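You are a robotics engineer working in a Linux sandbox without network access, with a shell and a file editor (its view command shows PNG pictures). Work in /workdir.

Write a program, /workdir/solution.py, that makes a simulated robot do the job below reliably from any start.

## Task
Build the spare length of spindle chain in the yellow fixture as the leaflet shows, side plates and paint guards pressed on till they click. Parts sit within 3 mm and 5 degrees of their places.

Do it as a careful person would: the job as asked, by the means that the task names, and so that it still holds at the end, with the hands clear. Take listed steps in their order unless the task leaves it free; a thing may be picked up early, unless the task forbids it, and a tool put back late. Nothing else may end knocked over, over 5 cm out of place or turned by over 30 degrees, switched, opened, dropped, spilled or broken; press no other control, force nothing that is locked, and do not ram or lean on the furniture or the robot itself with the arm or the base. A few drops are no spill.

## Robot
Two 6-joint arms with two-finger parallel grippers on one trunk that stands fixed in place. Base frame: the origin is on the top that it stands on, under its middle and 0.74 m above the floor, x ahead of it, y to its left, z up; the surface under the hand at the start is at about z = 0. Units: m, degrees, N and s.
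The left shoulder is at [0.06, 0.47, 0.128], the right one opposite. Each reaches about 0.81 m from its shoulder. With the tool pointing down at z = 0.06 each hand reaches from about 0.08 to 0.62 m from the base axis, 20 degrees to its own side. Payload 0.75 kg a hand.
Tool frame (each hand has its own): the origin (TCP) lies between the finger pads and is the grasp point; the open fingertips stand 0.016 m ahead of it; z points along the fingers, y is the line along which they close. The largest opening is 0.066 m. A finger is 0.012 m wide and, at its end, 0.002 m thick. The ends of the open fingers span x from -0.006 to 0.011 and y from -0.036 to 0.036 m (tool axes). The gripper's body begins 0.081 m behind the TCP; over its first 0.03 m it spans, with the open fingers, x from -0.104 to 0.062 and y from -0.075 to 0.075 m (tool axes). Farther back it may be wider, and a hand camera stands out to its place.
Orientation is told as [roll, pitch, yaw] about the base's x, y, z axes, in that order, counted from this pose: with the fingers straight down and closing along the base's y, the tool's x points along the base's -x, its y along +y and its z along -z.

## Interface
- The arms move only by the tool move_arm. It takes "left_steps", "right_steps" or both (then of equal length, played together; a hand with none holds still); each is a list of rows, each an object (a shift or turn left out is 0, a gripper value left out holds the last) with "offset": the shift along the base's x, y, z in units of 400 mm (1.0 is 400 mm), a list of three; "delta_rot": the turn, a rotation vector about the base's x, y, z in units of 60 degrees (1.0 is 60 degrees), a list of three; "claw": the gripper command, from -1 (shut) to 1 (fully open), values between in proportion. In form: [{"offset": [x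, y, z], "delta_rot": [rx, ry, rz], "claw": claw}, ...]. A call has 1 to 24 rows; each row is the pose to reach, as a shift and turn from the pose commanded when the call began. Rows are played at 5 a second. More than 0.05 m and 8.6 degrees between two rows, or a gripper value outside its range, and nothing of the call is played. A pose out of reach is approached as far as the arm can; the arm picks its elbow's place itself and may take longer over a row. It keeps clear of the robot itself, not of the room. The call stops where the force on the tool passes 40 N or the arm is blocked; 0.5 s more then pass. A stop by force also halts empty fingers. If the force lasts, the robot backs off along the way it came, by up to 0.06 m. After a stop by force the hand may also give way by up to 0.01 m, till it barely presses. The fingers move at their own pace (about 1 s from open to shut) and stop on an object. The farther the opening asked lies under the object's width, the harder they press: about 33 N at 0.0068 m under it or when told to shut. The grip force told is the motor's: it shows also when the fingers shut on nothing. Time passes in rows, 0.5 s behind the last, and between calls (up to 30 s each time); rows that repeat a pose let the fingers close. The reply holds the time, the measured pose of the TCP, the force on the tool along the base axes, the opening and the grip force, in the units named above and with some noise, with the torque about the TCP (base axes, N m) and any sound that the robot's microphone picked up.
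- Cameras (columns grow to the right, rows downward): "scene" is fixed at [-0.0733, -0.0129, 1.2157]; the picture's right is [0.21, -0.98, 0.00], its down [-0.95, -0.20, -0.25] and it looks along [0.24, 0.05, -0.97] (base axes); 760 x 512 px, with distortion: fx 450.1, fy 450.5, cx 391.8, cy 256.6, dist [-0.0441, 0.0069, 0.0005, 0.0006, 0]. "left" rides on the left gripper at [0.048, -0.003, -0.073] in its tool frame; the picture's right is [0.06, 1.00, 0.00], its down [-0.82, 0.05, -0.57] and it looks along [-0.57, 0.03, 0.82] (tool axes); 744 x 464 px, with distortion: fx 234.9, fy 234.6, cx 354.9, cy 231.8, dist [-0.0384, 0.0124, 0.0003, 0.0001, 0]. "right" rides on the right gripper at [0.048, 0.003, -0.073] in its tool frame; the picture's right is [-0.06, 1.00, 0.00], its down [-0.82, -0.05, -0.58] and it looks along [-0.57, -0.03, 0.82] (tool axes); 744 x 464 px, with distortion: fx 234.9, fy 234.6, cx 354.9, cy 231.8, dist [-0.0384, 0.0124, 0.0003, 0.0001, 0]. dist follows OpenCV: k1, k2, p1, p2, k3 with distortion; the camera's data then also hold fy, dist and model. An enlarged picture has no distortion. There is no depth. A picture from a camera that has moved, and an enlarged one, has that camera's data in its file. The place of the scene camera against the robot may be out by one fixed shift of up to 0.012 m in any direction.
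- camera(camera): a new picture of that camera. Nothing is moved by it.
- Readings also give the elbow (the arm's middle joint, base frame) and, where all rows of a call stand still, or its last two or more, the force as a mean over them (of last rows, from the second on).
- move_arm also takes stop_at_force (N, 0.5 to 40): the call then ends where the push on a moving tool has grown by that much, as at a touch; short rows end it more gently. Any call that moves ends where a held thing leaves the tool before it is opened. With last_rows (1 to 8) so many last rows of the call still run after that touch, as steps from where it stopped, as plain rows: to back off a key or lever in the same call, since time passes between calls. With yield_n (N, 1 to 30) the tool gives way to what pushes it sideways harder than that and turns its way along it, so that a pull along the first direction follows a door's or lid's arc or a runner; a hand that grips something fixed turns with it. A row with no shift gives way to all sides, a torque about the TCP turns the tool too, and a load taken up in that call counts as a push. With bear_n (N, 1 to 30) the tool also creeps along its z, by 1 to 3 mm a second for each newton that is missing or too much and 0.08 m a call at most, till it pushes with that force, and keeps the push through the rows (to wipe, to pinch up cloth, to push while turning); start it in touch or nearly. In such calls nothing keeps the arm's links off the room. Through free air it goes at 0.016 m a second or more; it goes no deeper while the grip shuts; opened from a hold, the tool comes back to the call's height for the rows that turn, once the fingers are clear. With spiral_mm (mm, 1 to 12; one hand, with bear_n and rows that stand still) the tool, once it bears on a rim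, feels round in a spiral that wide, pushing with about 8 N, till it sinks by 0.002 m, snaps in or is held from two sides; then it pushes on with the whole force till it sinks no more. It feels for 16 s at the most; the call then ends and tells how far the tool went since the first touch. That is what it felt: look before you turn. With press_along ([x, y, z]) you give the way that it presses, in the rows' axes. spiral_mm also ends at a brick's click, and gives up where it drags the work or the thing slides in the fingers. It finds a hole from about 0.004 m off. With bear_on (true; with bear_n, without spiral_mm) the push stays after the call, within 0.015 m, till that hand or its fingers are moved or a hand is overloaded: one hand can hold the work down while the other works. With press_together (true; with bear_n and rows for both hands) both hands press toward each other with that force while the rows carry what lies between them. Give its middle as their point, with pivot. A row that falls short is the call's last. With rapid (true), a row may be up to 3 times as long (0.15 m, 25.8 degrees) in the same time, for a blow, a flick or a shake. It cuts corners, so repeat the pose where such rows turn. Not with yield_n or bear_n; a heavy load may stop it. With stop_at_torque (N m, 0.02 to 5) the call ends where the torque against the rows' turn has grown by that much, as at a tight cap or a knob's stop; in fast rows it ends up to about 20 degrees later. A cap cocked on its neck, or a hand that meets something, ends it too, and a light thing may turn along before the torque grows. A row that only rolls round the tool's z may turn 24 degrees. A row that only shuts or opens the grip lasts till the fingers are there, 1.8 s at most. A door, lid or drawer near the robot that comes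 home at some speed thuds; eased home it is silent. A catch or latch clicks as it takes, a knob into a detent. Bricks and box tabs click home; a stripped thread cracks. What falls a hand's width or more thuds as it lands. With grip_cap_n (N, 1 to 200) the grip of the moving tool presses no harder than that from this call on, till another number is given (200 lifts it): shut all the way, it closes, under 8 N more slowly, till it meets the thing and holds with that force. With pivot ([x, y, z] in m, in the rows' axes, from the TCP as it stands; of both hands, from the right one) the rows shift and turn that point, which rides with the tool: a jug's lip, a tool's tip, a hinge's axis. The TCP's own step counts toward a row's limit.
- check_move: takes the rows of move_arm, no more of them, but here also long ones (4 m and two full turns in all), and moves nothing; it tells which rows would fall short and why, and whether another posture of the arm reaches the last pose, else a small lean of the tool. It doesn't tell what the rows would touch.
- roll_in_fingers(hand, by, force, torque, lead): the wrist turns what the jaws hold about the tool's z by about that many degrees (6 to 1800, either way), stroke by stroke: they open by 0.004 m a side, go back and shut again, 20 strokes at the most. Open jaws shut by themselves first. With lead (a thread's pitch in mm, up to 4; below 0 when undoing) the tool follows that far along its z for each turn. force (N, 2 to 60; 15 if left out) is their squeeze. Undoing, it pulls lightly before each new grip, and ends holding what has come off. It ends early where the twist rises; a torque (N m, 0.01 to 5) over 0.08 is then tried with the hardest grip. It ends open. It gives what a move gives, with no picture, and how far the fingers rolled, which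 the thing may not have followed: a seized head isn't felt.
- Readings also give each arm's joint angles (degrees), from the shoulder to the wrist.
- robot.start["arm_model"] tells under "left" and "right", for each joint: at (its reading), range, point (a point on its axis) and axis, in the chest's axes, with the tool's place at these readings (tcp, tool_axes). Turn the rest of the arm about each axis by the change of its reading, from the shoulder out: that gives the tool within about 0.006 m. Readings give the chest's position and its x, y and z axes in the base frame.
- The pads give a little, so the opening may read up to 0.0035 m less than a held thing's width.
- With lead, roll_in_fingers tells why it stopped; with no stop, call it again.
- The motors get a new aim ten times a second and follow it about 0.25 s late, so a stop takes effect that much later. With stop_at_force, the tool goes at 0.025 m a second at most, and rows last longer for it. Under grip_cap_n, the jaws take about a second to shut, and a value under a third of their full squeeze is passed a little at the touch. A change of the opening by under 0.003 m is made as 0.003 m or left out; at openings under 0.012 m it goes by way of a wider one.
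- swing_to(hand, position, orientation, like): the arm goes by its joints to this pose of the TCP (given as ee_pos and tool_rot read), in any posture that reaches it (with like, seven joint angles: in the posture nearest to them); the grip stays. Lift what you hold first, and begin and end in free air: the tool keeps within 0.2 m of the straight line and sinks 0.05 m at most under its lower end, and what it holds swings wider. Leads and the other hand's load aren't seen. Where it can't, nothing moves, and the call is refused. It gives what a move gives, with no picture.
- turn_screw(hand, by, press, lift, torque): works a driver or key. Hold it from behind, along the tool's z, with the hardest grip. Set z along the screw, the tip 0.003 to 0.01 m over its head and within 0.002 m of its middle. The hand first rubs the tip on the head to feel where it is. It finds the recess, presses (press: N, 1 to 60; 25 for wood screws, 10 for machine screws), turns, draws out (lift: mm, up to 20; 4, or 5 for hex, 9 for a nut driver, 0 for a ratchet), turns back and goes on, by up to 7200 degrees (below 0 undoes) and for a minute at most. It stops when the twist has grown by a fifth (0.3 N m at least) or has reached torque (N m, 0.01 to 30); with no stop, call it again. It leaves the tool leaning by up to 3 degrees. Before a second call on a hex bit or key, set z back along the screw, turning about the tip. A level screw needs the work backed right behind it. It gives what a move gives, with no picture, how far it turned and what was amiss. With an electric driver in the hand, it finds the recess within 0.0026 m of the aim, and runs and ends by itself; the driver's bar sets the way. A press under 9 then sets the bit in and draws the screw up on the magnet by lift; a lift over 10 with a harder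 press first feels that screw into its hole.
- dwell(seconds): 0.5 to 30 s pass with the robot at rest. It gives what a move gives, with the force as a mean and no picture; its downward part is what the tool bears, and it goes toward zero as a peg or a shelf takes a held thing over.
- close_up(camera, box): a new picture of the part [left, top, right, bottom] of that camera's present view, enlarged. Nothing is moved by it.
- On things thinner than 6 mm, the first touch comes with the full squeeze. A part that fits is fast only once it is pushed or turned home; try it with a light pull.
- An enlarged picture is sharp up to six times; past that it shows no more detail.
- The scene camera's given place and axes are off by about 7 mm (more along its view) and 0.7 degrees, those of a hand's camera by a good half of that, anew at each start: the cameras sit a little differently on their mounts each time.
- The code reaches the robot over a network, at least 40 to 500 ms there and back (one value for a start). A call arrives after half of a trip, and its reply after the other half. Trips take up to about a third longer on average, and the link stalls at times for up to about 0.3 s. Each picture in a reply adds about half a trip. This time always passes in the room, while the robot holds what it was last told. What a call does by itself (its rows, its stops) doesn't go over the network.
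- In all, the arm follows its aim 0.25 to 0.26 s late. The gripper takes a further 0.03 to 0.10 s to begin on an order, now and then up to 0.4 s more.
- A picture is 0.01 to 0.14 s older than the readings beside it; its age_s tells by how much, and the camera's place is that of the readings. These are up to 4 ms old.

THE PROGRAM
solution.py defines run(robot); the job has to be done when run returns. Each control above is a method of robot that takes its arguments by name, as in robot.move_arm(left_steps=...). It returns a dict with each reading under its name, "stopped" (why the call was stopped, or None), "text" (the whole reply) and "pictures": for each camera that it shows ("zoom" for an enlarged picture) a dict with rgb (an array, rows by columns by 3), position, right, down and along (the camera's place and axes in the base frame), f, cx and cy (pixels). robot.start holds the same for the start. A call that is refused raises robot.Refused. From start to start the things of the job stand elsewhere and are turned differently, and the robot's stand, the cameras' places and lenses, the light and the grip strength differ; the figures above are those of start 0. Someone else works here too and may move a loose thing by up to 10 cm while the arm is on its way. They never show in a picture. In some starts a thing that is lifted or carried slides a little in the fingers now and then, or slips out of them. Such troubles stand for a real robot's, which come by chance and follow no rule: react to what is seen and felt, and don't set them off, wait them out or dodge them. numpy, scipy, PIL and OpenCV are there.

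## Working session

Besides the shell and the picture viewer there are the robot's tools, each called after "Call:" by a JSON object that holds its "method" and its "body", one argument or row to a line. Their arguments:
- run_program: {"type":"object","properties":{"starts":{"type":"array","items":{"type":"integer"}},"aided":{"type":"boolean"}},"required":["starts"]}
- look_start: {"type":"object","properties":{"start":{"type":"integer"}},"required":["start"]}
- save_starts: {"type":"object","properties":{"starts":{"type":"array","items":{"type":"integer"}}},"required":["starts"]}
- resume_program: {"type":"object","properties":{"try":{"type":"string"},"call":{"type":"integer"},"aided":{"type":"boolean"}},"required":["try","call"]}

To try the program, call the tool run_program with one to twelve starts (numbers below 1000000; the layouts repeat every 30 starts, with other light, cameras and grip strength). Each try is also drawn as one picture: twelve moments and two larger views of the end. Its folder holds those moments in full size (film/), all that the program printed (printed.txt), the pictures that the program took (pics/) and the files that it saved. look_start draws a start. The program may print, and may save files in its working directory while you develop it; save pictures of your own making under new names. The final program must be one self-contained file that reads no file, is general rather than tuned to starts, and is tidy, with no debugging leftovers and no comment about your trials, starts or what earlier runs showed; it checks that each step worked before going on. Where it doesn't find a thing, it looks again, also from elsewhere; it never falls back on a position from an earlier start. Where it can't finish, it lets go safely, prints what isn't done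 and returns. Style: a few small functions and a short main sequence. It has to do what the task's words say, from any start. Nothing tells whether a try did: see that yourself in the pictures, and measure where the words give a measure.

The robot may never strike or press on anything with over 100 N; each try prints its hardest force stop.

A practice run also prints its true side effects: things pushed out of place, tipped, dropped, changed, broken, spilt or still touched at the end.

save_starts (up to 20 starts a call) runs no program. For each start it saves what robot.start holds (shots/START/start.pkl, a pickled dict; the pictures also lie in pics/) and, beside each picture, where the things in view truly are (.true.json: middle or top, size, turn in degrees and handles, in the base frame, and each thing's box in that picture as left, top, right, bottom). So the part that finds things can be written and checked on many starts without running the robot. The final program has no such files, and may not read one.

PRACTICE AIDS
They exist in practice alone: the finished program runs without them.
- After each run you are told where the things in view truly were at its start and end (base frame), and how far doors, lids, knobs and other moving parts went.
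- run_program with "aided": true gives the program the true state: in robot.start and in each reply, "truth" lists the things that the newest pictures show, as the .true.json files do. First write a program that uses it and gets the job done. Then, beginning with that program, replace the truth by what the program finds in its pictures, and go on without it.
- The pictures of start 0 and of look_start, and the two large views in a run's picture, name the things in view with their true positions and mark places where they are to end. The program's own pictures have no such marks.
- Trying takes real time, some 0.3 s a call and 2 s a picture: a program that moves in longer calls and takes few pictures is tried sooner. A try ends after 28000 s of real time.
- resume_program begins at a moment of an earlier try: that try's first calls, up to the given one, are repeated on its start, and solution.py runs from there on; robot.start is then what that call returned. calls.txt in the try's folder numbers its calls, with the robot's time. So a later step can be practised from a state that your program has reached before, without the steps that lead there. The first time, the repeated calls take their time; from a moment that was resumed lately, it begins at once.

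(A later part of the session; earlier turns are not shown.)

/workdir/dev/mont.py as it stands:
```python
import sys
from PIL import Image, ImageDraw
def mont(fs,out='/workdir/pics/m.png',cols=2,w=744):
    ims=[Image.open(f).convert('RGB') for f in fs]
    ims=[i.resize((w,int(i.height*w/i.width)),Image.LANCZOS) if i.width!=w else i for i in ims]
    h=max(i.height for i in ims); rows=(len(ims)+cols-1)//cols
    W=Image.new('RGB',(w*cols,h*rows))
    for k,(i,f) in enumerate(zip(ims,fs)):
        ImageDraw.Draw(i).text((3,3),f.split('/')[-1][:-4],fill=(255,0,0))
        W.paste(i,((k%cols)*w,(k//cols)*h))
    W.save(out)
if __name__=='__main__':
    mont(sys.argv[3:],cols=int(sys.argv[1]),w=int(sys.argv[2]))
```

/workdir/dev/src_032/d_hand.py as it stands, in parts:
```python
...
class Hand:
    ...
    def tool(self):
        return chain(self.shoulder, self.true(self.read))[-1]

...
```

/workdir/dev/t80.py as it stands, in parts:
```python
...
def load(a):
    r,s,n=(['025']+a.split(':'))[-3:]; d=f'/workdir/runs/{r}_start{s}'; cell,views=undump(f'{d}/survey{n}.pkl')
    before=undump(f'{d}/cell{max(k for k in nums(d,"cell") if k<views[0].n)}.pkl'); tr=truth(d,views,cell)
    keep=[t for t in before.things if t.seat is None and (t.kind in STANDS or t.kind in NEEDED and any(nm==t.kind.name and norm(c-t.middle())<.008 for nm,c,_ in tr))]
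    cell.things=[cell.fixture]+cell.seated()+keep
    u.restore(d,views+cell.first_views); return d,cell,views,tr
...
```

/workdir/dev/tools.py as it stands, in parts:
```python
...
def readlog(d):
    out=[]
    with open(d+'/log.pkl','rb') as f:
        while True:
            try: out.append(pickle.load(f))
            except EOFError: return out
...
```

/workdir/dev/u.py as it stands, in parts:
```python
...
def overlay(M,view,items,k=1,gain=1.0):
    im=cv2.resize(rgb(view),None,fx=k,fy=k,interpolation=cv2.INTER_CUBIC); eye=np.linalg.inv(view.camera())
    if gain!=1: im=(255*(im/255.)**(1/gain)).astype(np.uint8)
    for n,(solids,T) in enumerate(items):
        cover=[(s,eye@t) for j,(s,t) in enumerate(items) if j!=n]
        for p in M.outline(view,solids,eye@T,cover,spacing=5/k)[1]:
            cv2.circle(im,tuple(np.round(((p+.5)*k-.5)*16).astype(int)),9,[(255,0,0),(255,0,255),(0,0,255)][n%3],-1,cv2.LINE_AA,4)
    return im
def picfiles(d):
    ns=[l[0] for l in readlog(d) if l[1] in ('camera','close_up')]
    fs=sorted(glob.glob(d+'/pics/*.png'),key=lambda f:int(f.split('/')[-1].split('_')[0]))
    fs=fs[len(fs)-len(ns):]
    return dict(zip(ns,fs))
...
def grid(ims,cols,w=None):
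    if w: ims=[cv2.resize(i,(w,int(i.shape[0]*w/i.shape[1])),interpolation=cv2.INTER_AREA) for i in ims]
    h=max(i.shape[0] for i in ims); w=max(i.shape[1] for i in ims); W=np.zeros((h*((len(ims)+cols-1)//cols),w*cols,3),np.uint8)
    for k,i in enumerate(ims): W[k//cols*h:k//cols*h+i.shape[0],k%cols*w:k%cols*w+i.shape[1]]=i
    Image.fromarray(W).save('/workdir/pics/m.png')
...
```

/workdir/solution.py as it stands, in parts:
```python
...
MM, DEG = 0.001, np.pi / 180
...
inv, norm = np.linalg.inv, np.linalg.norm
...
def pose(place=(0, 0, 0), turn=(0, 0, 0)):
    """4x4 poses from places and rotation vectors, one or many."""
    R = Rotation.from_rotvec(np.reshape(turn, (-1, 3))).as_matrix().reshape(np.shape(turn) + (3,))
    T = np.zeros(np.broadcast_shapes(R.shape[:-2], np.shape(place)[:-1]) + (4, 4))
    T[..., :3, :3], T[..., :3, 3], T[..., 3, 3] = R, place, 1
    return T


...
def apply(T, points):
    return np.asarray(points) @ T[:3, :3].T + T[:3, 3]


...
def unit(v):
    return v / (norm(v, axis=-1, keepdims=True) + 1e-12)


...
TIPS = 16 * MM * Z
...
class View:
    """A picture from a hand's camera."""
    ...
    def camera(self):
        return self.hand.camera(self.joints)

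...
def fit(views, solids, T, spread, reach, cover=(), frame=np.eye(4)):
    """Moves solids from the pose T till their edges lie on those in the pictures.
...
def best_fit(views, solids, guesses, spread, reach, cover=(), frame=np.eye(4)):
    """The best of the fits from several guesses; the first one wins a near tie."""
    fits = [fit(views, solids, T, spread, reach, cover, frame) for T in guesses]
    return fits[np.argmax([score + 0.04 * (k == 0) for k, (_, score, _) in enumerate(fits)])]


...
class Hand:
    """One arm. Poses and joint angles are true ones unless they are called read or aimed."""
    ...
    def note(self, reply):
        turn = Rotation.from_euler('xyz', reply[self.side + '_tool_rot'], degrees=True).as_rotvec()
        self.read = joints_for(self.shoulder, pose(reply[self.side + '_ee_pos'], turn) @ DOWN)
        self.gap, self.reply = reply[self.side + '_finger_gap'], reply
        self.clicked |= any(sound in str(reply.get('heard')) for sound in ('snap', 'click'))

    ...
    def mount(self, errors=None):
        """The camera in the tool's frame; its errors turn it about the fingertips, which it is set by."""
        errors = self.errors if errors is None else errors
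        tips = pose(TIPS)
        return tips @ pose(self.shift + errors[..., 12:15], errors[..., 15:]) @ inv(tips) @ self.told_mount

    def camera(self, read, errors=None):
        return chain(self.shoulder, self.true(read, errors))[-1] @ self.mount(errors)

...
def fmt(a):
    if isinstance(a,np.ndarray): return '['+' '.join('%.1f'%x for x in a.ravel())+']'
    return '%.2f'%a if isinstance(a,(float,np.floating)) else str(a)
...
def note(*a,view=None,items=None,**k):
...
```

```bash
cd /workdir; tail -n 22 runs/033_start24/notes.txt | cut -c1-230; python3 - <<'EOF'
import pickle,numpy as np
f=open('runs/033_start24/log.pkl','rb')
while True:
    try: n,name,kw,q,t=pickle.load(f)
    except EOFError: break
    if 114<=n<=134 and name in('move_arm','swing_to'):
        rows=kw.get('left_steps',[])
        print(n,name,len(rows),np.round(np.array(rows[-1].get('offset',[0,0,0]))*400,1) if rows else '',{k:v for k,v in kw.items() if k.endswith('force')},'pos',np.round(np.array(q['left_ee_pos'])*1000,1),'rot',q['left_tool_rot'],'F',q['left_ft_force'],'gap',q['left_finger_gap'],'J',q['left_joint angles'],(q['stopped'] or '')[:40])
EOF
```

```text
117 262s measure seat=[-1.2 0.4 -0.1 -0.1 0.0 -0.0] off=[0.5 0.9 0.1 -0.7 0.4 -0.2]
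121 266s PLACED pin link 0.64 off=[-0.0 0.5 0.7 -0.1 0.1 -0.3]
121 266s TAKE roller link left 0 0.70 [413.5 195.9 9.8] [257.9 125.9 15.0]
123 273s spot roller link 0.64 step=[2.0 0.0 -0.7 0.2 -0.3 1.3]
126 276s spot roller link 0.63 step=[0.8 -0.2 -0.0 0.2 -0.1 -0.0]
128 280s gripped 10.40 miss=[-0.6 0.5 -2.1 -0.2 -0.1 0.1] F=[0.4 0.9 9.4]
129 282s lifted 10.40
131 284s locate 0.69 step=[0.9 2.0 -0.5]
131 284s   moved [-0.0 0.3 -0.1]
132 284s   in fingers 0.53 [0.3 2.9 0.1 0.6 1.0 -0.1] 10.40
132 284s measure seat=[0.5 0.3 -0.2 -0.0 -0.0 -0.0] off=[-1.9 3.7 66.1 -1.2 0.6 0.5]
134 287s   in fingers 0.61 [0.4 -0.2 0.7 -0.4 -0.4 -0.0] 10.40
134 287s measure seat=[0.5 0.5 -0.3 0.0 -0.0 -0.0] off=[-0.6 0.6 47.1 0.4 -0.3 0.2]
135 291s   settle miss=[0.2 0.4 0.4] q=[2.0 -0.4 -0.1 -2.9 0.9 1.0]
136 293s entered off=[-0.2 0.6 35.1 -0.4 0.0 0.2] F=[-0.2 0.0 0.3]
137 296s down off=[-0.1 0.6 -1.4 -0.3 -0.1 0.1] F=[-0.8 0.3 9.6] stop=False
138 296s   in fingers 0.51 [0.1 0.6 -2.0 3.9 2.7 -1.0] 10.40
138 296s measure seat=[0.6 0.6 -0.7 -0.1 -0.0 0.1] off=[-1.6 -0.9 1.2 -4.1 2.7 1.0]
140 304s TROUBLE the left arm stopped: stopped in row 4 (left hand): the force on the tool passed its limit at 46 N (the readings are from after the stop); the commanded pose is now the measured one 
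142 307s TROUBLE the left arm stopped: stopped in row 4 (left hand): the force on the tool passed its limit at 47 N (the readings are from after the stop); the commanded pose is now the measured one 
144 309s TROUBLE the left arm stopped: stopped in row 4 (left hand): the force on the tool passed its limit at 49 N (the readings are from after the stop); the commanded pose is now the measured one 
146 312s TROUBLE the left arm stopped: stopped in row 4 (left hand): the force on the tool passed its limit at 48 N (the readings are from after the stop); the commanded pose is now the measured one 
114 move_arm 9 [-0.5 -0.8  1.1] {} pos [258.8  26.2  38.7] rot [-1.9, 8.1, -179.0] F [0.4, 0.4, 0.3] gap 0.0407 J [69.3, 31.2, 0.0, 82.0, -9.1, 66.2, -106.0] 
115 move_arm 6 [ 1.8  0.7 -9.5] {} pos [259.   24.7  32.8] rot [-1.6, 8.2, -179.2] F [-0.3, 1.4, 8.5] gap 0.0407 J [69.3, 31.7, 0.0, 82.3, -9.2, 65.1, -106.0] 
116 move_arm 3 [0 0 0] {} pos [258.1  27.5  30.2] rot [-2.0, 9.1, -179.2] F [1.1, -0.2, -0.5] gap 0.0407 J [69.7, 31.4, 0.0, 83.3, -10.3, 64.4, -105.0] stopped in row 3 (left hand): it sank an
118 move_arm 1 [0 0 0] {} pos [257.9  28.8  30.5] rot [-2.3, 9.0, -179.2] F [-0.5, 2.4, -0.2] gap 0.0497 J [69.7, 31.4, 0.0, 83.3, -10.3, 64.8, -105.0] 
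119 swing_to 0  {} pos [257.7  29.3  30.6] rot [-2.5, 9.0, -179.2] F [-0.4, 1.5, 0.1] gap 0.0497 J [69.7, 31.4, 0.0, 83.3, -10.3, 65.0, -105.0] 
120 move_arm 6 [-0.4 -2.5 54.4] {} pos [257.3  27.9  76.2] rot [-2.2, 8.8, -179.4] F [0.6, -0.4, -0.2] gap 0.0497 J [69.7, 28.1, 0.0, 79.6, -9.6, 71.6, -106.7] 
122 move_arm 20 [161.5 184.1 -34.3] {} pos [418.1 204.7  57.6] rot [-0.9, 2.5, -46.7] F [0.0, 0.4, 0.0] gap 0.0196 J [36.3, 24.7, 0.0, 88.6, 0.4, 69.4, -10.6] 
124 move_arm 2 [ 4.3 -7.2 -0.6] {} pos [420.1 203.4  54.2] rot [-0.8, 2.3, -45.3] F [-2.4, 1.7, -0.1] gap 0.0196 J [36.3, 25.2, 0.0, 88.4, 0.5, 68.8, -9.2] 
125 move_arm 5 [ -4.5   2.7 -33.2] {} pos [420.1 203.1  26.1] rot [-0.8, 2.0, -45.5] F [0.1, -0.3, 0.7] gap 0.0196 J [36.3, 27.4, 0.0, 90.7, 0.6, 64.1, -9.5] 
127 move_arm 3 [ -0.1  -1.1 -12. ] {} pos [420.2 202.9  16.1] rot [-0.5, 2.1, -45.5] F [-1.1, 1.3, 10.4] gap 0.0196 J [36.5, 28.4, 0.0, 91.2, 0.2, 62.6, -9.1] 
128 move_arm 1 [0 0 0] {} pos [420.8 202.8  15.8] rot [-0.4, 1.9, -45.4] F [0.4, 0.9, 9.4] gap 0.0104 J [36.5, 28.3, 0.0, 91.3, 0.1, 62.4, -9.1] 
129 move_arm 6 [ 6.1 -2.3 62.4] {} pos [420.2 202.9  59.9] rot [-0.5, 2.2, -45.5] F [0.3, -0.6, -2.2] gap 0.0104 J [36.5, 24.7, 0.0, 88.0, 0.2, 69.5, -9.1] 
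130 move_arm 8 [-160.6  -74.8   26. ] {} pos [265.4 128.2  97.6] rot [-1.8, 1.8, -88.6] F [-1.4, 0.6, -1.0] gap 0.0104 J [58.7, 13.5, 0.0, 97.8, 0.7, 71.3, -30.2] 
133 move_arm 5 [ -5.2   2.4 -22.9] {} pos [262.1 127.3  79. ] rot [-0.5, 1.3, -88.9] F [-0.5, 0.0, -0.8] gap 0.0104 J [59.5, 14.0, 0.0, 100.8, -0.2, 66.6, -29.4] 
```

```bash
cd /workdir && python3 - <<'EOF'
import pickle,numpy as np
f=open('runs/033_start24/log.pkl','rb')
while True:
    try: n,name,kw,q,t=pickle.load(f)
    except EOFError: break
    if 135<=n<=150 and name in('move_arm','swing_to'):
        rows=kw.get('left_steps',[])
        print(n,name,len(rows),np.round(np.array(rows[-1].get('offset',[0,0,0]))*400,1) if rows else '','pos',np.round(np.array(q['left_ee_pos'])*1000,1),'rot',q['left_tool_rot'],'F',q['left_ft_force'],'gap',q['left_finger_gap'],q['left_gripper_force'],q.get('heard'))
        if n==140: print(q['text'][:500]); print([np.round(np.array(r['offset'])*400,1) for r in rows])
EOF
rm -f pics/m.png; python3 dev/mont.py 2 744 runs/033_start24/o0134.jpg runs/033_start24/o0138.jpg runs/032_start24/pics/146_zoom.png runs/032_start24/pics/164_zoom.png
```

```text
135 move_arm 9 [ 0.6 -0.8 -2.9] pos [262.3 127.1  77.9] rot [-1.2, 1.5, -88.9] F [-0.1, -0.3, 1.1] gap 0.0104 32.7 None
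136 move_arm 6 [ 1.5  1.3 -9.5] pos [262.4 127.   67.2] rot [-1.3, 1.6, -88.9] F [-0.2, 0.0, 0.3] gap 0.0104 33.2 None
137 move_arm 10 [  0.1   0.4 -39. ] pos [262.4 127.7  30.7] rot [-1.2, 1.5, -88.9] F [-0.8, 0.3, 9.6] gap 0.0104 33.4 None
139 move_arm 1 [0 0 0] pos [262.  127.8  30.8] rot [-1.3, 1.6, -88.9] F [-1.2, 0.9, 0.5] gap 0.0122 0.0 None
140 move_arm 6 [ 2.3 -4.9 59.9] pos [262.  127.8  30.8] rot [-1.3, 1.6, -88.9] F [-0.6, 1.7, -0.1] gap 0.0122 0.0 None
time: 304.0
left_ee_pos: [0.262, 0.1278, 0.0308]
left_tool_rot: [-1.3, 1.6, -88.9]
left_ft_force: [-0.6, 1.7, -0.1]
left_ft_torque: [-0.25, -0.07, -0.04]
left_finger_gap: 0.0122
left_gripper_force: 0.0
left_joint angles: [59.3, 18.7, 0.0, 104.1, 0.4, 59.3, -29.8]
left_elbow: [0.138, 0.3391, 0.3929]
right_ee_pos: [0.3041, -0.471, 0.2611]
right_tool_rot: [-0.4, -1.6, 4.0]
right_ft_force: [0.9, -0.3, 0.4]
right_ft_torque: [-0.02, 0.01, 0.03]
right_finger_gap: 0.0661
right_gripper_force: 0.1
right_j
[array([ 2.9, -5.4, 20.5]), array([ 2.7, -5.3, 32.2]), array([ 2.6, -5.1, 43.8]), array([ 2.4, -5. , 53.1]), array([ 2.4, -4.9, 58.1]), array([ 2.3, -4.9, 59.9])]
141 swing_to 0  pos [262.  127.8  30.8] rot [-1.3, 1.6, -88.9] F [0.2, -1.7, 1.9] gap 0.0122 0.0 None
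142 move_arm 6 [ 1.  -2.2 46.8] pos [262.  127.8  30.8] rot [-1.3, 1.7, -88.9] F [-0.5, 1.6, -0.7] gap 0.0122 0.0 None
143 swing_to 0  pos [262.  127.7  30.8] rot [-1.3, 1.7, -88.9] F [-0.3, -0.3, -5.0] gap 0.0122 0.1 None
144 move_arm 6 [ 1.  -2.2 46.8] pos [261.6 128.1  32.3] rot [-1.5, 2.1, -88.9] F [-1.0, 3.2, 4.5] gap 0.0122 0.0 None
145 swing_to 0  pos [261.6 128.   32.3] rot [-1.5, 2.1, -88.9] F [-0.4, -0.3, -1.9] gap 0.0122 0.0 None
146 move_arm 6 [ 1.  -2.2 46.7] pos [262.6 125.4  37.7] rot [-1.4, 1.5, -88.9] F [-0.7, -1.2, 0.9] gap 0.0122 0.9 None
147 swing_to 0  pos [262.3 126.   37. ] rot [-1.5, 1.7, -88.9] F [0.3, 0.0, -1.3] gap 0.0121 0.0 None
148 move_arm 6 [ 1.  -2.1 46.8] pos [262.9 125.6  77.5] rot [-1.3, 1.7, -89.0] F [-0.3, 0.9, -1.8] gap 0.0121 0.0 None
149 move_arm 15 [ 47.1 266.3 163.7] pos [313.9 385.2 252.7] rot [0.6, 3.5, 2.0] F [2.1, -1.3, 0.5] gap 0.0121 0.0 None
```

View /workdir/pics/m.png

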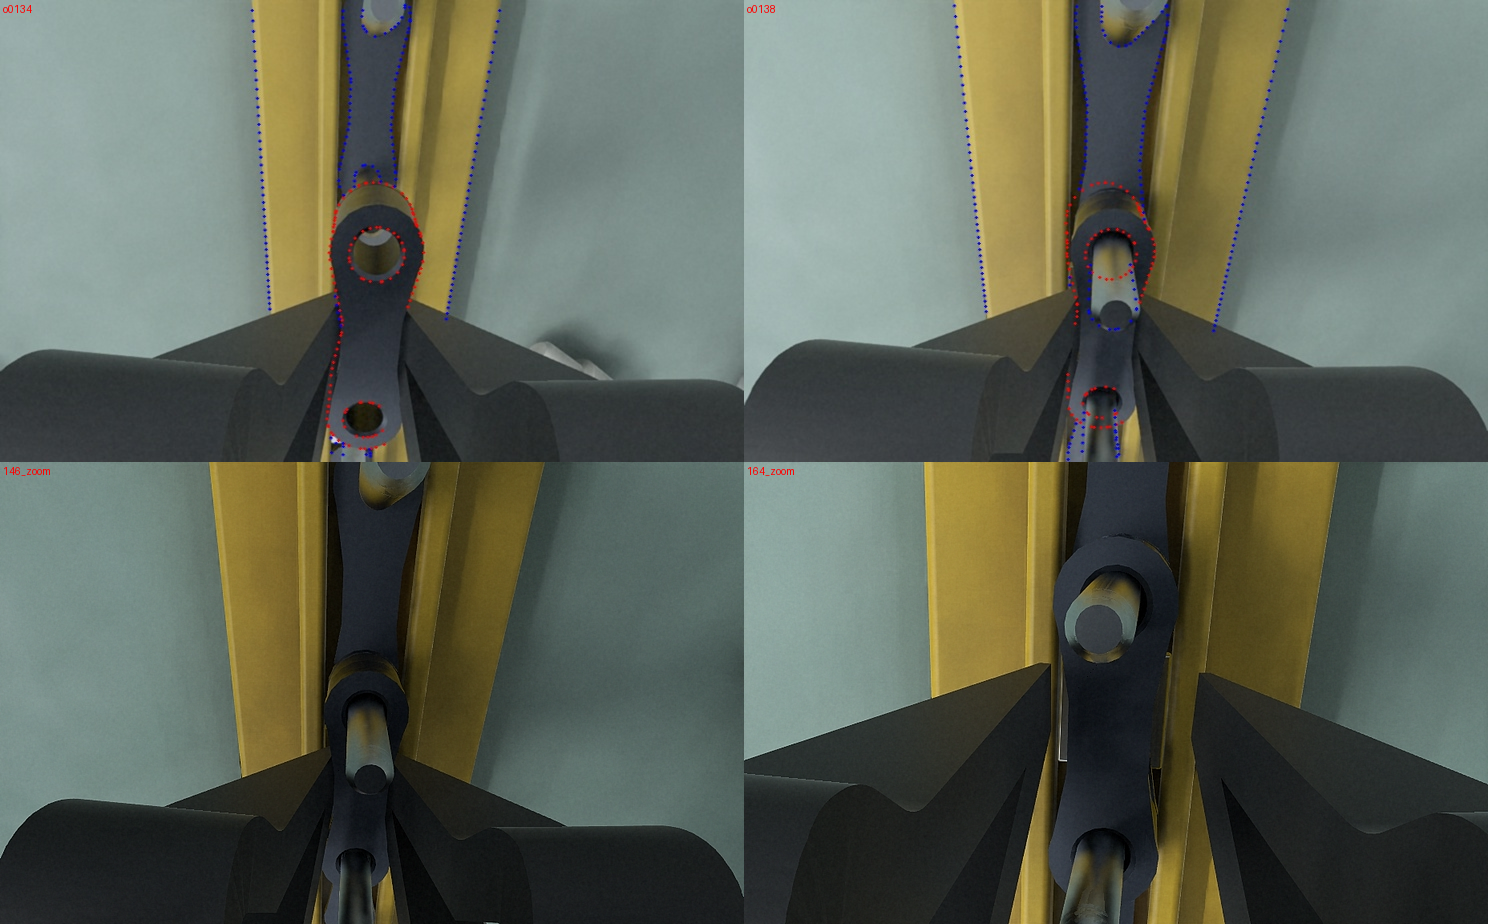

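```bash
cd /workdir && head -n 32 runs/033_start24/notes.txt | cut -c1-200; echo; grep -h -i "tips\|finger.*shift" runs/030_start*/notes.txt runs/033_start*/notes.txt runs/023_start*/notes.txt | cut -c1-120; grep -n "def find_fingertips" -A12 src/f_cell.py
```

```text
5 7s fingertips left 0.50 [0.3 -0.8 3.0]
19 36s fingertips right 0.67 [3.5 5.6 -0.5]
27 52s stock [('fix', 258, 90, 18, 0.0), ('rac', 440, -39, 5, 0.63), ('tra', 173, -168, 12, 0.56), ('lea', 571, 283, 130, 0.55), ('sid', 173, -168, 23, 0.88), ('sid', 128, -159, 22, 0.86), ('bla', 432
27 52s pairs [0.0 0.0 0.0 0.0 0.0 0.0 0.0 0.0 0.0 0.0]
27 52s TAKE pin link left 0 0.80 [151.2 166.7 23.4] [257.6 89.6 12.0]
30 77s spot pin link 0.67 step=[-2.3 3.5 -2.7 -0.1 -0.1 0.6]
33 81s spot pin link 0.63 step=[-0.4 0.8 -0.7 0.2 0.0 -0.0]
35 84s gripped 40.90 miss=[-1.4 0.1 -3.1 -0.2 -0.4 -0.0] F=[-0.2 2.3 12.5]
36 86s lifted 40.70
38 90s locate 0.78 step=[-3.9 -0.3 1.4]
38 90s   moved [-1.6 0.5 0.0]
39 90s   in fingers 0.54 [-2.4 2.0 0.9 -1.3 -5.1 -1.5] 40.70
39 90s measure seat=[-0.2 -0.0 -0.0 -0.0 0.0 0.0] off=[-3.4 0.7 45.0 5.0 2.0 1.2]
41 93s   in fingers 0.45 [0.0 0.4 0.7 -0.5 0.2 -0.3] 40.70
41 93s measure seat=[0.1 -0.2 -0.4 0.0 0.0 -0.1] off=[-0.3 0.3 11.5 -0.1 0.4 0.4]
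42 96s   settle miss=[0.8 0.1 0.9] q=[0.4 0.0 -2.0 1.5 2.4 -0.3]
43 99s   settle miss=[-1.1 0.6 -1.0] q=[-1.3 0.4 1.6 0.9 -0.2 -0.4]
44 102s   settle miss=[0.3 -0.3 -0.5] q=[1.3 -1.1 3.0 -2.8 -5.0 0.8]
45 104s entered off=[0.9 0.9 0.2 0.1 -0.4 0.1] F=[0.1 1.3 7.5]
46 104s   in fingers 0.50 [-1.5 0.5 -2.7 1.8 3.0 0.7] 40.70
46 104s measure seat=[0.2 -0.2 -0.4 0.0 0.0 -0.0] off=[1.3 1.0 2.8 -2.9 -2.2 -0.5]
46 104s RETRY
49 108s locate 0.81 step=[-1.7 -0.6 1.6]
49 108s   moved [-1.6 1.3 0.6]
50 108s   in fingers 0.69 [-0.2 -0.2 -0.2 -0.0 1.6 0.1] 40.70
50 108s measure seat=[-0.2 0.1 -0.0 0.0 0.0 0.0] off=[0.8 -3.1 46.2 -2.1 0.7 0.1]
52 111s   in fingers 0.50 [0.7 0.3 -0.7 0.4 -2.6 0.2] 40.70
52 111s measure seat=[-0.2 0.5 0.2 -0.1 -0.0 0.0] off=[-0.3 0.4 12.2 2.4 -0.2 -0.0]
53 114s   settle miss=[-0.7 0.2 -1.1] q=[-1.6 0.2 2.1 1.9 -2.0 -1.6]
54 117s   settle miss=[0.8 -0.2 0.4] q=[0.3 2.6 -4.9 1.2 5.3 -1.5]
55 120s   settle miss=[0.5 -0.0 0.7] q=[1.3 -2.5 2.5 -1.7 -3.5 1.7]
56 122s   settle miss=[0.0 0.8 0.3] q=[0.4 -0.5 0.3 0.2 1.5 1.1]

5 7s fingertips left 0.62 [6.4 -0.5 0.2]
19 33s fingertips right 0.65 [-0.4 1.5 6.0]
5 6s fingertips left 0.75 [5.9 1.6 4.9]
19 32s fingertips right 0.82 [-0.9 -2.1 6.3]
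5 7s fingertips left 0.63 [-8.2 1.1 11.9]
19 33s fingertips right 0.72 [-0.9 0.5 5.0]
5 6s fingertips left 0.75 [8.9 -0.8 0.7]
19 31s fingertips right 0.67 [-0.0 -2.7 2.4]
5 6s fingertips left 0.82 [-7.9 0.4 6.3]
19 30s fingertips right 0.75 [4.4 1.9 0.0]
5 6s fingertips left 0.62 [0.0 0.2 5.1]
19 36s fingertips right 0.79 [4.8 1.1 -6.0]
5 7s fingertips left 0.50 [1.9 -5.6 3.4]
19 36s fingertips right 0.53 [3.2 0.5 -0.7]
5 7s fingertips left 0.75 [3.6 -2.6 6.6]
19 38s fingertips right 0.66 [2.4 -0.5 5.3]
5 6s fingertips left 0.76 [1.1 -2.1 2.3]
19 33s fingertips right 0.71 [2.4 4.4 2.6]
5 6s fingertips left 0.77 [1.3 1.8 1.9]
19 30s fingertips right 0.79 [-2.9 -1.2 -0.6]
5 6s fingertips left 0.79 [3.6 3.8 -1.2]
19 32s fingertips right 0.67 [7.7 1.8 -3.5]
5 7s fingertips left 0.75 [-1.6 3.4 1.8]
19 36s fingertips right 0.74 [1.9 -0.9 1.5]
5 6s fingertips left 0.69 [8.0 -0.9 -5.7]
19 31s fingertips right 0.73 [0.6 0.7 1.2]
5 7s fingertips left 0.50 [0.3 -0.8 3.0]
19 36s fingertips right 0.67 [3.5 5.6 -0.5]
5 6s fingertips left 0.71 [-0.5 -3.2 4.7]
19 30s fingertips right 0.72 [6.1 9.3 -1.2]
5 7s fingertips left 0.79 [-1.7 1.4 1.8]
19 32s fingertips right 0.54 [-6.1 -1.1 5.7]
5 7s fingertips left 0.74 [2.7 3.8 -1.8]
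19 31s fingertips right 0.82 [1.6 0.2 -0.2]
5 6s fingertips left 0.72 [5.8 0.2 3.8]
19 30s fingertips right 0.80 [0.9 1.0 4.0]
5 6s fingertips left 0.71 [-1.0 -0.4 1.8]
19 30s fingertips right 0.77 [1.1 -1.8 6.0]
5 6s fingertips left 0.70 [2.7 -3.1 -5.3]
19 33s fingertips right 0.77 [4.2 -0.9 -0.7]
5 7s fingertips left 0.70 [-6.0 3.4 4.4]
19 35s fingertips right 0.61 [5.5 3.8 -3.3]
5 6s fingertips left 0.72 [4.9 -1.4 -3.4]
19 30s fingertips right 0.56 [7.9 1.4 1.6]
5 6s fingertips left 0.58 [4.1 3.4 -1.8]
19 32s fingertips right 0.60 [-4.5 1.9 3.4]
5 6s fingertips left 0.60 [3.7 -3.6 -1.5]
19 32s fingertips right 0.46 [2.6 2.0 -5.2]
5 6s fingertips left 0.56 [-4.6 2.1 5.8]
19 30s fingertips right 0.71 [5.4 3.8 -6.4]
5 6s fingertips left 0.70 [7.5 -1.1 -6.2]
19 36s fingertips right 0.72 [2.3 3.2 6.4]
123:def find_fingertips(hand):
124-    """Sets where the camera sits on the hand from a picture of the open fingers, if that shows them well."""
125-    view = hand.look(apply(hand.tool(), np.array([(0, -58, 16), (0, 58, 16), (25, 0, 16), (-15, 0, 0)]) * MM))
126-    fingers, view.fingers, tool = view.fingers, [], view.camera() @ inv(hand.mount())
127-    guesses = [tool @ pose((x * MM, y * MM, 0)) for x, y in product((0, -7, 7, -14, 14), repeat=2)]
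128-    T, score, _ = best_fit([view], fingers, guesses, [4 * MM] * 3 + [1e-4] * 3, np.array([8, 5, 3, 1]) * MM)
129-    note('fingertips', hand.side, score, (inv(tool) @ T)[:3, 3] / MM)  #DEV
130-    if score > 0.42:
131-        hand.shift = -(inv(tool) @ T)[:3, 3]
```

```bash
cd /workdir && cat dev/u.py | head -70; ls runs | tr '\n' ' ' | tail -c 900; ls shots | tr '\n' ' '; cat runs/033_start24/pics/006_zoom.json | head -c 700
```

```text
import sys; sys.path.insert(0,'/workdir/src')
import glob,pickle,json,time
import numpy as np,cv2
from PIL import Image
from tools import load,readlog,hcat
np.set_printoptions(linewidth=220,suppress=True,precision=2)
class Fake:
    def __init__(s,d):
        s.log=readlog(d); s.start=s.log[0][3]
def rgb(view): return np.clip(view.colour/16-12,0,255).astype(np.uint8)
def overlay(M,view,items,k=1,gain=1.0):
    im=cv2.resize(rgb(view),None,fx=k,fy=k,interpolation=cv2.INTER_CUBIC); eye=np.linalg.inv(view.camera())
    if gain!=1: im=(255*(im/255.)**(1/gain)).astype(np.uint8)
    for n,(solids,T) in enumerate(items):
        cover=[(s,eye@t) for j,(s,t) in enumerate(items) if j!=n]
        for p in M.outline(view,solids,eye@T,cover,spacing=5/k)[1]:
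            cv2.circle(im,tuple(np.round(((p+.5)*k-.5)*16).astype(int)),9,[(255,0,0),(255,0,255),(0,0,255)][n%3],-1,cv2.LINE_AA,4)
    return im
def picfiles(d):
    ns=[l[0] for l in readlog(d) if l[1] in ('camera','close_up')]
    fs=sorted(glob.glob(d+'/pics/*.png'),key=lambda f:int(f.split('/')[-1].split('_')[0]))
    fs=fs[len(fs)-len(ns):]
    return dict(zip(ns,fs))
def restore(d,views):
    P=picfiles(d)
    for v in views:
        v.colour=cv2.GaussianBlur(np.array(Image.open(P[v.n]).convert('RGB')).astype(np.uint16)*16,(0,0),0.7)+192
def truth(n):
    out={}
    for f in glob.glob(f'/workdir/shots/{n}/pics/*.true.json'):
        j=json.load(open(f)); j=j if isinstance(j,list) else j.get('things',j)
        for t in j: out[(t['name'],tuple(t['centre']))]=t
    return list(out.values())
def grid(ims,cols,w=None):
    if w: ims=[cv2.resize(i,(w,int(i.shape[0]*w/i.shape[1])),interpolation=cv2.INTER_AREA) for i in ims]
    h=max(i.shape[0] for i in ims); w=max(i.shape[1] for i in ims); W=np.zeros((h*((len(ims)+cols-1)//cols),w*cols,3),np.uint8)
    for k,i in enumerate(ims): W[k//cols*h:k//cols*h+i.shape[0],k%cols*w:k%cols*w+i.shape[1]]=i
    Image.fromarray(W).save('/workdir/pics/m.png')
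def moves(M,d):
    """list of (n, side, aims[rows,6], read_before, read_after, reply, kw)"""
    out=[]; aim={}; read={}
    def rd(r,s): return M.joints_for(sh[s],M.pose(r[s+'_ee_pos'],M.Rotation.from_euler('xyz',r[s+'_tool_rot'],degrees=True).as_rotvec())@M.DOWN)
    sh={'left':np.array([.06,.47,.128]),'right':np.array([.06,-.47,.128])}
    for n,name,kw,r,_ in readlog(d):
        if name=='start':
            for s in sh: read[s]=rd(r,s)
        if name=='swing_to':
            s=kw['hand']; aim[s]=M.pose(kw['position'],M.Rotation.from_euler('xyz',kw['orientation'],degrees=True).as_rotvec())@M.DOWN; read[s]=rd(r,s)
        if name=='move_arm':
            for s in sh:
                if s+'_steps' in kw:
                    Ts=[]
                    for row in kw[s+'_steps']:
                        T=M.pose(turn=np.array(row.get('delta_rot',[0,0,0]))*60*M.DEG)@aim[s]; T[:3,3]=aim[s][:3,3]+np.array(row.get('offset',[0,0,0]))*.4; Ts.append(T)
                    q=M.joints_for(sh[s],np.array([aim[s]]+Ts)); aim[s]=Ts[-1]; a=rd(r,s); out.append((n,s,q,read[s],a,r,kw)); read[s]=a
    return out
4 022_start35 022_start36 022_start38 022_start41 022_start43 022_start47 022_start49 023_start49 023_start60 023_start63 023_start64 023_start65 023_start68 023_start69 023_start71 023_start72 023_start74 023_start75 023_start77 024_start100 024_start102 024_start103 024_start105 024_start108 024_start90 024_start91 024_start92 024_start93 024_start96 024_start97 024_start99 025_start120 025_start121 025_start122 025_start123 025_start124 025_start125 025_start126 025_start127 025_start128 025_start129 025_start130 025_start131 026_start128 027_start129 028_start128 029_start129 030_start151 030_start152 030_start156 030_start157 030_start160 030_start163 030_start164 030_start165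 030_start166 030_start167 030_start168 030_start169 031_start156 032_start20 032_start21 032_start22 032_start23 032_start24 032_start25 032_start26 032_start27 032_start28 032_start29 033_start20 033_start24 0 1 10 11 12 13 14 15 16 17 18 19 2 3 4 5 6 7 8 9 {"position": [0.2302, 0.1381, 0.3273], "right": [-0.0596, 0.9982, 0.0132], "down": [0.9191, 0.0498, 0.3908], "along": [0.3895, 0.0354, -0.9203], "f": 610.8, "cx": 386.1, "cy": 325.4, "age_s": 0.042}
```

```bash
cd /workdir && cat > dev/t101.py <<'EOF'
# fingertip fits on stored pictures
import sys,os; sys.path[:0]=['/workdir','/workdir/dev']
from u import *
import solution as M
from solution import *
def cases(runs):
    for d in runs:
        L=readlog(d); P=picfiles(d); st=L[0][3]
        for side in ('left','right'):
            st['pictures'][side]['rgb']=np.zeros((464,744,3),np.uint8)
        class R: start=st
        hands={s:Hand(R,s) for s in ('left','right')}; done=set()
        for n,name,kw,r,_ in L[1:60]:
            if name in('move_arm','swing_to'):
                for h in hands.values(): h.note(r)
            if name=='close_up' and kw['camera'] not in done:
                done.add(kw['camera']); h=hands[kw['camera']]
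                p=dict(r['pictures']['zoom']); p['rgb']=np.array(Image.open(P[n]).convert('RGB'))
                yield d,h,View(p,h,True)
if __name__=='__main__':
    runs=sorted(glob.glob('runs/033_*')+glob.glob('runs/030_*')+glob.glob('runs/025_*')+glob.glob('runs/024_*')+glob.glob('runs/023_*'))[int(sys.argv[1])::2]
    for d,hand,view in cases(runs):
        fingers, view.fingers, tool = view.fingers, [], view.camera() @ inv(hand.mount())
        t=time.time()
        g=[tool @ pose((x * MM, y * MM, 0)) for x, y in product((0, -7, 7, -14, 14), repeat=2)]
        T,s,_=best_fit([view], fingers, g, [4 * MM] * 3 + [1e-4] * 3, np.array([8, 5, 3, 1]) * MM)
        ray=inv(tool)[:3,:3]@unit(apply(tool,TIPS)-view.camera()[:3,3])
        fs=[fit([view],fingers,T@pose(k*MM*ray),[6*MM]*3+[1e-4]*3,np.array([4,2,1])*MM) for k in (0,-4,4,-8,8,-12,12,-16,16)]
        T2,s2,_=max(fs,key=lambda f:f[1])
        print(d[5:],hand.side,'%.2f'%s,fmt((inv(tool)@T)[:3,3]/MM),'-> %.2f'%s2,fmt((inv(tool)@T2)[:3,3]/MM),'<<<' if norm((T-T2)[:3,3])>1.5*MM else '',flush=True)
EOF
(python3 dev/t101.py 0 > /tmp/a0.txt 2>&1 &); python3 dev/t101.py 1 > /tmp/a1.txt 2>&1; sleep 3; cat /tmp/a0.txt /tmp/a1.txt | awk '$3<0.62 || /<<</'; cat /tmp/a0.txt /tmp/a1.txt | wc -l
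```

```text
023_start69 right 0.61 [5.5 3.8 -3.3] -> 0.59 [5.5 3.8 -3.2] 
023_start72 left 0.58 [4.1 3.4 -1.8] -> 0.59 [4.1 3.4 -1.7] 
023_start72 right 0.61 [-4.5 1.9 3.4] -> 0.62 [-4.5 1.9 3.4] 
023_start75 left 0.56 [-4.6 2.1 5.8] -> 0.56 [-4.6 2.1 5.8] 
024_start100 right 0.58 [1.8 2.9 6.2] -> 0.63 [1.7 2.9 6.2] 
024_start108 left 0.56 [5.0 -2.1 -2.6] -> 0.57 [5.0 -2.1 -2.5] 
024_start91 right 0.58 [2.0 -2.1 5.4] -> 0.58 [2.0 -2.1 5.4] 
030_start164 left 0.50 [1.9 -5.6 3.4] -> 0.50 [1.9 -5.6 3.4] 
030_start164 right 0.53 [3.2 0.5 -0.7] -> 0.54 [3.2 0.4 -0.6] 
023_start60 right 0.54 [-6.1 -1.1 5.7] -> 0.57 [-6.1 -1.1 5.8] 
023_start71 right 0.56 [7.9 1.4 1.6] -> 0.57 [7.9 1.4 1.6] 
023_start74 left 0.60 [3.7 -3.6 -1.5] -> 0.60 [3.7 -3.6 -1.4] 
023_start74 right 0.46 [2.6 2.0 -5.2] -> 0.51 [2.6 2.0 -5.5] 
024_start102 right 0.56 [-0.1 -0.8 -0.8] -> 0.57 [-0.1 -0.8 -0.8] 
024_start105 left 0.61 [-3.5 1.8 8.5] -> 0.66 [-3.5 1.8 8.5] 
024_start90 left 0.55 [3.9 -2.5 0.4] -> 0.56 [3.9 -2.5 0.5] 
025_start123 right 0.57 [4.1 0.6 -3.6] -> 0.59 [4.1 0.6 -3.5] 
025_start125 left 0.53 [1.1 -2.8 2.2] -> 0.56 [1.1 -2.8 2.2] 
025_start127 right 0.60 [-3.7 -3.3 -0.2] -> 0.61 [-3.7 -3.3 -0.2] 
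025_start129 left 0.61 [-3.8 1.4 8.7] -> 0.61 [-3.8 1.4 8.8] 
025_start131 left 0.57 [-1.8 -5.5 8.2] -> 0.60 [-1.8 -5.5 8.3] 
033_start24 left 0.50 [0.3 -0.8 3.0] -> 0.69 [-2.6 1.8 14.7] <<<
100
```

```bash
cd /workdir && rm -f pics/m.png && cat > dev/t102.py <<'EOF'
from t101 import *
ims=[]
for d,hand,view in cases(['runs/033_start24']):
    fingers, view.fingers, tool = view.fingers, [], view.camera() @ inv(hand.mount())
    for s in ((0.3,-0.8,3.0),(-2.6,1.8,14.7)): ims.append(overlay(M,view,[(fingers,tool@pose(np.array(s)*MM))],1,1.5))
    break
grid(ims,2)
EOF
PYTHONPATH=dev python3 dev/t102.py; grep -n "stock\|TROUBLE\|TAKE" runs/033_start20/notes.txt | cut -c1-900 | head -30
```

```text
3:27 46s stock [('fix', 262, -6, 18, 0.0), ('rac', 423, -123, 6, 0.6), ('tra', 276, -271, 10, 0.6), ('lea', 557, 262, 132, 0.65), ('bla', 442, 4, 78, 0.87), ('bla', 419, -144, 78, 0.86), ('sid', 230, -275, 22, 0.84), ('bla', 426, -94, 78, 0.82), ('bla', 434, -45, 78, 0.81), ('sid', 276, -268, 22, 0.81), ('sid', 321, -262, 22, 0.72), ('sil', 404, -244, 89, 0.62), ('sil', 411, -193, 89, 0.57), ('pai', 359, 108, 10, 0.78), ('pai', 303, 89, 10, 0.75), ('rol', 141, 41, 9, 0.75), ('pai', 197, 50, 10, 0.72), ('rol', 368, 172, 9, 0.71), ('pai', 155, -138, 11, 0.69), ('rol', 330, 0, 9, 0.69), ('rol', 231, 169, 9, 0.65), ('pin', 262, 237, 23, 0.65), ('pin', 403, 274, 23, 0.57)]
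5:49 106s stock [('fix', 262, -6, 18, 0.0), ('rac', 423, -123, 6, 0.6), ('tra', 276, -270, 11, 0.61), ('lea', 557, 261, 132, 0.66), ('pai', 359, 109, 11, 0.88), ('bla', 418, -144, 78, 0.86), ('rol', 141, 41, 9, 0.84), ('pai', 303, 90, 10, 0.84), ('pai', 197, 50, 10, 0.84), ('bla', 442, 3, 78, 0.84), ('sid', 230, -274, 22, 0.83), ('bla', 435, -45, 77, 0.82), ('rol', 330, 0, 9, 0.81), ('sid', 276, -268, 22, 0.81), ('bla', 427, -95, 78, 0.81), ('rol', 367, 172, 10, 0.8), ('pai', 155, -138, 11, 0.8), ('rol', 231, 169, 8, 0.78), ('pin', 262, 237, 22, 0.76), ('sid', 322, -262, 21, 0.72), ('sil', 405, -245, 89, 0.59), ('sil', 410, -192, 89, 0.53), ('pin', 403, 274, 23, 0.68)]
7:72 169s stock [('fix', 262, -6, 18, 0.0), ('rac', 424, -123, 6, 0.58), ('tra', 276, -271, 10, 0.6), ('lea', 558, 262, 132, 0.69), ('pai', 359, 108, 10, 0.92), ('bla', 418, -144, 79, 0.88), ('pai', 303, 89, 10, 0.87), ('bla', 442, 3, 78, 0.86), ('sid', 231, -275, 22, 0.86), ('rol', 141, 41, 9, 0.84), ('bla', 426, -95, 78, 0.84), ('bla', 435, -45, 77, 0.84), ('rol', 368, 172, 9, 0.83), ('pai', 196, 50, 11, 0.82), ('rol', 330, 0, 9, 0.82), ('pai', 155, -138, 11, 0.81), ('sid', 276, -268, 22, 0.81), ('pin', 262, 237, 22, 0.78), ('rol', 231, 169, 8, 0.78), ('sid', 321, -262, 21, 0.71), ('sil', 405, -244, 89, 0.61), ('sil', 411, -193, 89, 0.58), ('pin', 404, 274, 22, 0.74), ('pin', 84, 132, 23, 0.54)]
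9:72 169s TAKE pin link left 0 0.79 [403.9 273.9 22.4] [260.5 64.0 12.0]
28:96 235s TAKE pin link left 0 1.00 [84.0 132.5 22.5] [262.7 -6.6 12.0]
46:117 269s TAKE pin link left 4 2.69 [261.8 236.7 22.2] [263.8 -76.6 12.0]
70:145 327s TAKE roller link left 0 0.73 [367.8 171.9 9.0] [260.8 98.8 15.0]
87:165 356s TAKE roller link left 0 0.84 [140.8 40.5 8.6] [261.4 28.8 15.0]
105:186 392s TAKE roller link right 0 1.20 [329.9 0.3 9.1] [263.8 -111.6 15.0]
122:207 426s TAKE roller link left 1 1.37 [231.3 169.2 8.2] [259.1 -42.9 15.0]
139:229 466s TAKE side plate right 0 1.30 [276.0 -268.3 21.7] [259.0 -78.0 33.0]
168:267 527s TAKE side plate right 0 1.50 [230.6 -274.6 22.0] [256.8 -8.2 33.0]
196:302 581s TAKE side plate right 6 3.04 [321.3 -261.6 21.4] [257.9 62.5 33.0]
224:340 648s TAKE silver spindle right 0 0.09 [404.8 -244.4 88.5] [258.5 -60.0 36.0]
242:363 688s TAKE silver spindle right 3 0.32 [411.0 -193.5 89.2] [257.6 45.0 36.0]
260:384 723s TAKE black spindle right 0 0.20 [418.5 -144.1 78.7] [258.9 -95.0 36.0]Traceback (most recent call last):
  File "/workdir/dev/t102.py", line 1, in <module>
    from t101 import *
  File "/workdir/dev/t101.py", line 3, in <module>
    from u import *
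  File "/workdir/dev/u.py", line 3, in <module>
    import numpy as np,cv2
ModuleNotFoundError: No module named 'cv2'
```

View /workdir/pics/m.png

```text
The path /workdir/pics/m.png does not exist. Please provide a valid path.
```

```bash
cd /workdir && python3 dev/t102.py; sed -n 1,10p runs/033_start20/notes.txt | cut -c1-100; sed -n 139,225p runs/033_start20/notes.txt | grep "TAKE\|spot side\|gripped\|locate" | cut -c1-150
```

```text
5 6s fingertips left 0.69 [8.0 -0.9 -5.7]
19 31s fingertips right 0.73 [0.6 0.7 1.2]
27 46s stock [('fix', 262, -6, 18, 0.0), ('rac', 423, -123, 6, 0.6), ('tra', 276, -271, 10, 0.6), ('
27 46s pairs [0.0 0.0 0.0 0.0 0.0 0.0 0.0 0.0 0.0 0.0]
49 106s stock [('fix', 262, -6, 18, 0.0), ('rac', 423, -123, 6, 0.6), ('tra', 276, -270, 11, 0.61), 
49 106s pairs [0.0 0.0 0.0 0.0 0.0 0.0 0.0 0.0 0.0 0.0 14.8 31.3 6.9 15.1 16.3 6.5 7.5 37.8 39.0 8.5
72 169s stock [('fix', 262, -6, 18, 0.0), ('rac', 424, -123, 6, 0.58), ('tra', 276, -271, 10, 0.6), 
72 169s pairs [0.6 0.5 0.5 0.2 5.9 0.3 0.2 0.9 0.5 0.3]
72 169s TAKE pin link left 0 0.79 [403.9 273.9 22.4] [260.5 64.0 12.0]
75 188s spot pin link 0.60 step=[-1.1 2.4 0.3 -0.6 -0.6 0.5]
229 466s TAKE side plate right 0 1.30 [276.0 -268.3 21.7] [259.0 -78.0 33.0]
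232 475s spot side plate 0.64 step=[0.3 7.8 -0.9 0.0 -0.0 -0.7]
235 478s spot side plate 0.58 step=[0.1 -0.1 1.4 -0.0 0.1 -0.1]
237 481s gripped 10.50 miss=[0.4 0.2 1.2 0.0 -0.1 0.1] F=[0.8 0.2 1.4]
240 485s locate 0.65 step=[0.2 -1.4 -1.0]
255 510s locate 0.60 step=[-2.0 -0.3 -0.9]
256 510s spot side plate 0.74 step=[0.2 -2.1 1.9 0.0 -0.0 -0.0]
258 513s spot side plate 0.75 step=[0.0 -0.3 0.0 0.0 -0.0 -0.0]
267 527s TAKE side plate right 0 1.50 [230.6 -274.6 22.0] [256.8 -8.2 33.0]
269 531s spot side plate 0.65 step=[-0.2 11.4 -1.9 0.0 -0.1 0.1]
272 535s spot side plate 0.59 step=[-0.7 -0.5 1.0 0.0 -0.0 -0.3]
274 537s gripped 10.50 miss=[0.2 0.7 1.1 -0.1 -0.1 0.5] F=[1.5 1.3 4.5]
277 542s locate 0.66 step=[-0.0 -2.7 -0.4]
289 560s locate 0.55 step=[0.6 1.1 0.3]
290 560s spot side plate 0.68 step=[-1.0 1.1 1.5 -0.1 0.3 -0.3]
292 563s spot side plate 0.74 step=[-0.1 0.5 -0.2 -0.0 0.1 0.1]
302 581s TAKE side plate right 6 3.04 [321.3 -261.6 21.4] [257.9 62.5 33.0]
304 585s spot side plate 0.66 step=[-1.6 11.2 -0.3 0.1 0.0 0.4]
307 589s spot side plate 0.63 step=[-0.5 -0.1 0.5 0.0 0.2 -0.1]
309 592s gripped 10.50 miss=[0.3 -0.9 1.1 0.2 0.0 0.2] F=[-0.5 0.4 3.9]
313 601s locate 0.52 step=[-2.1 3.1 0.6]
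329 631s locate 0.52 step=[1.4 -0.8 0.4]
330 631s spot side plate 0.69 step=[-0.3 -0.8 1.7 0.0 -0.1 -0.4]
332 634s spot side plate 0.72 step=[-0.1 0.3 0.1 0.1 -0.0 -0.0]
340 648s TAKE silver spindle right 0 0.09 [404.8 -244.4 88.5] [258.5 -60.0 36.0]
```

View /workdir/pics/m.png

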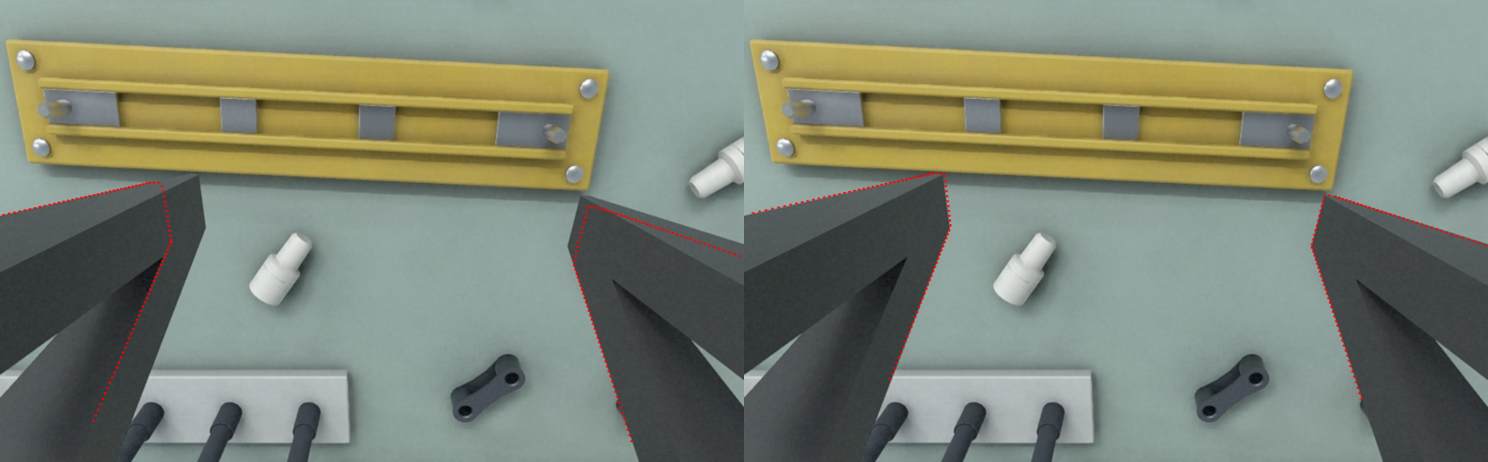

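```bash
cd /workdir && rm -f pics/m.png; python3 - <<'EOF'
import sys; sys.path[:0]=['/workdir/dev']
from u import *
P='/workdir/runs/032_start20/pics/'
ims=[]
for n in ('025','055','083','111','307','333','397','468'):
    im=np.array(Image.open(P+n+'_right.png').convert('RGB'))[60:290,90:390]
    im=cv2.resize(im,None,fx=1.33,fy=1.33,interpolation=cv2.INTER_CUBIC); cv2.putText(im,n,(5,20),0,.7,(255,0,0),2); ims.append(im)
grid(ims,4)
EOF
```

```text
(no output)
```

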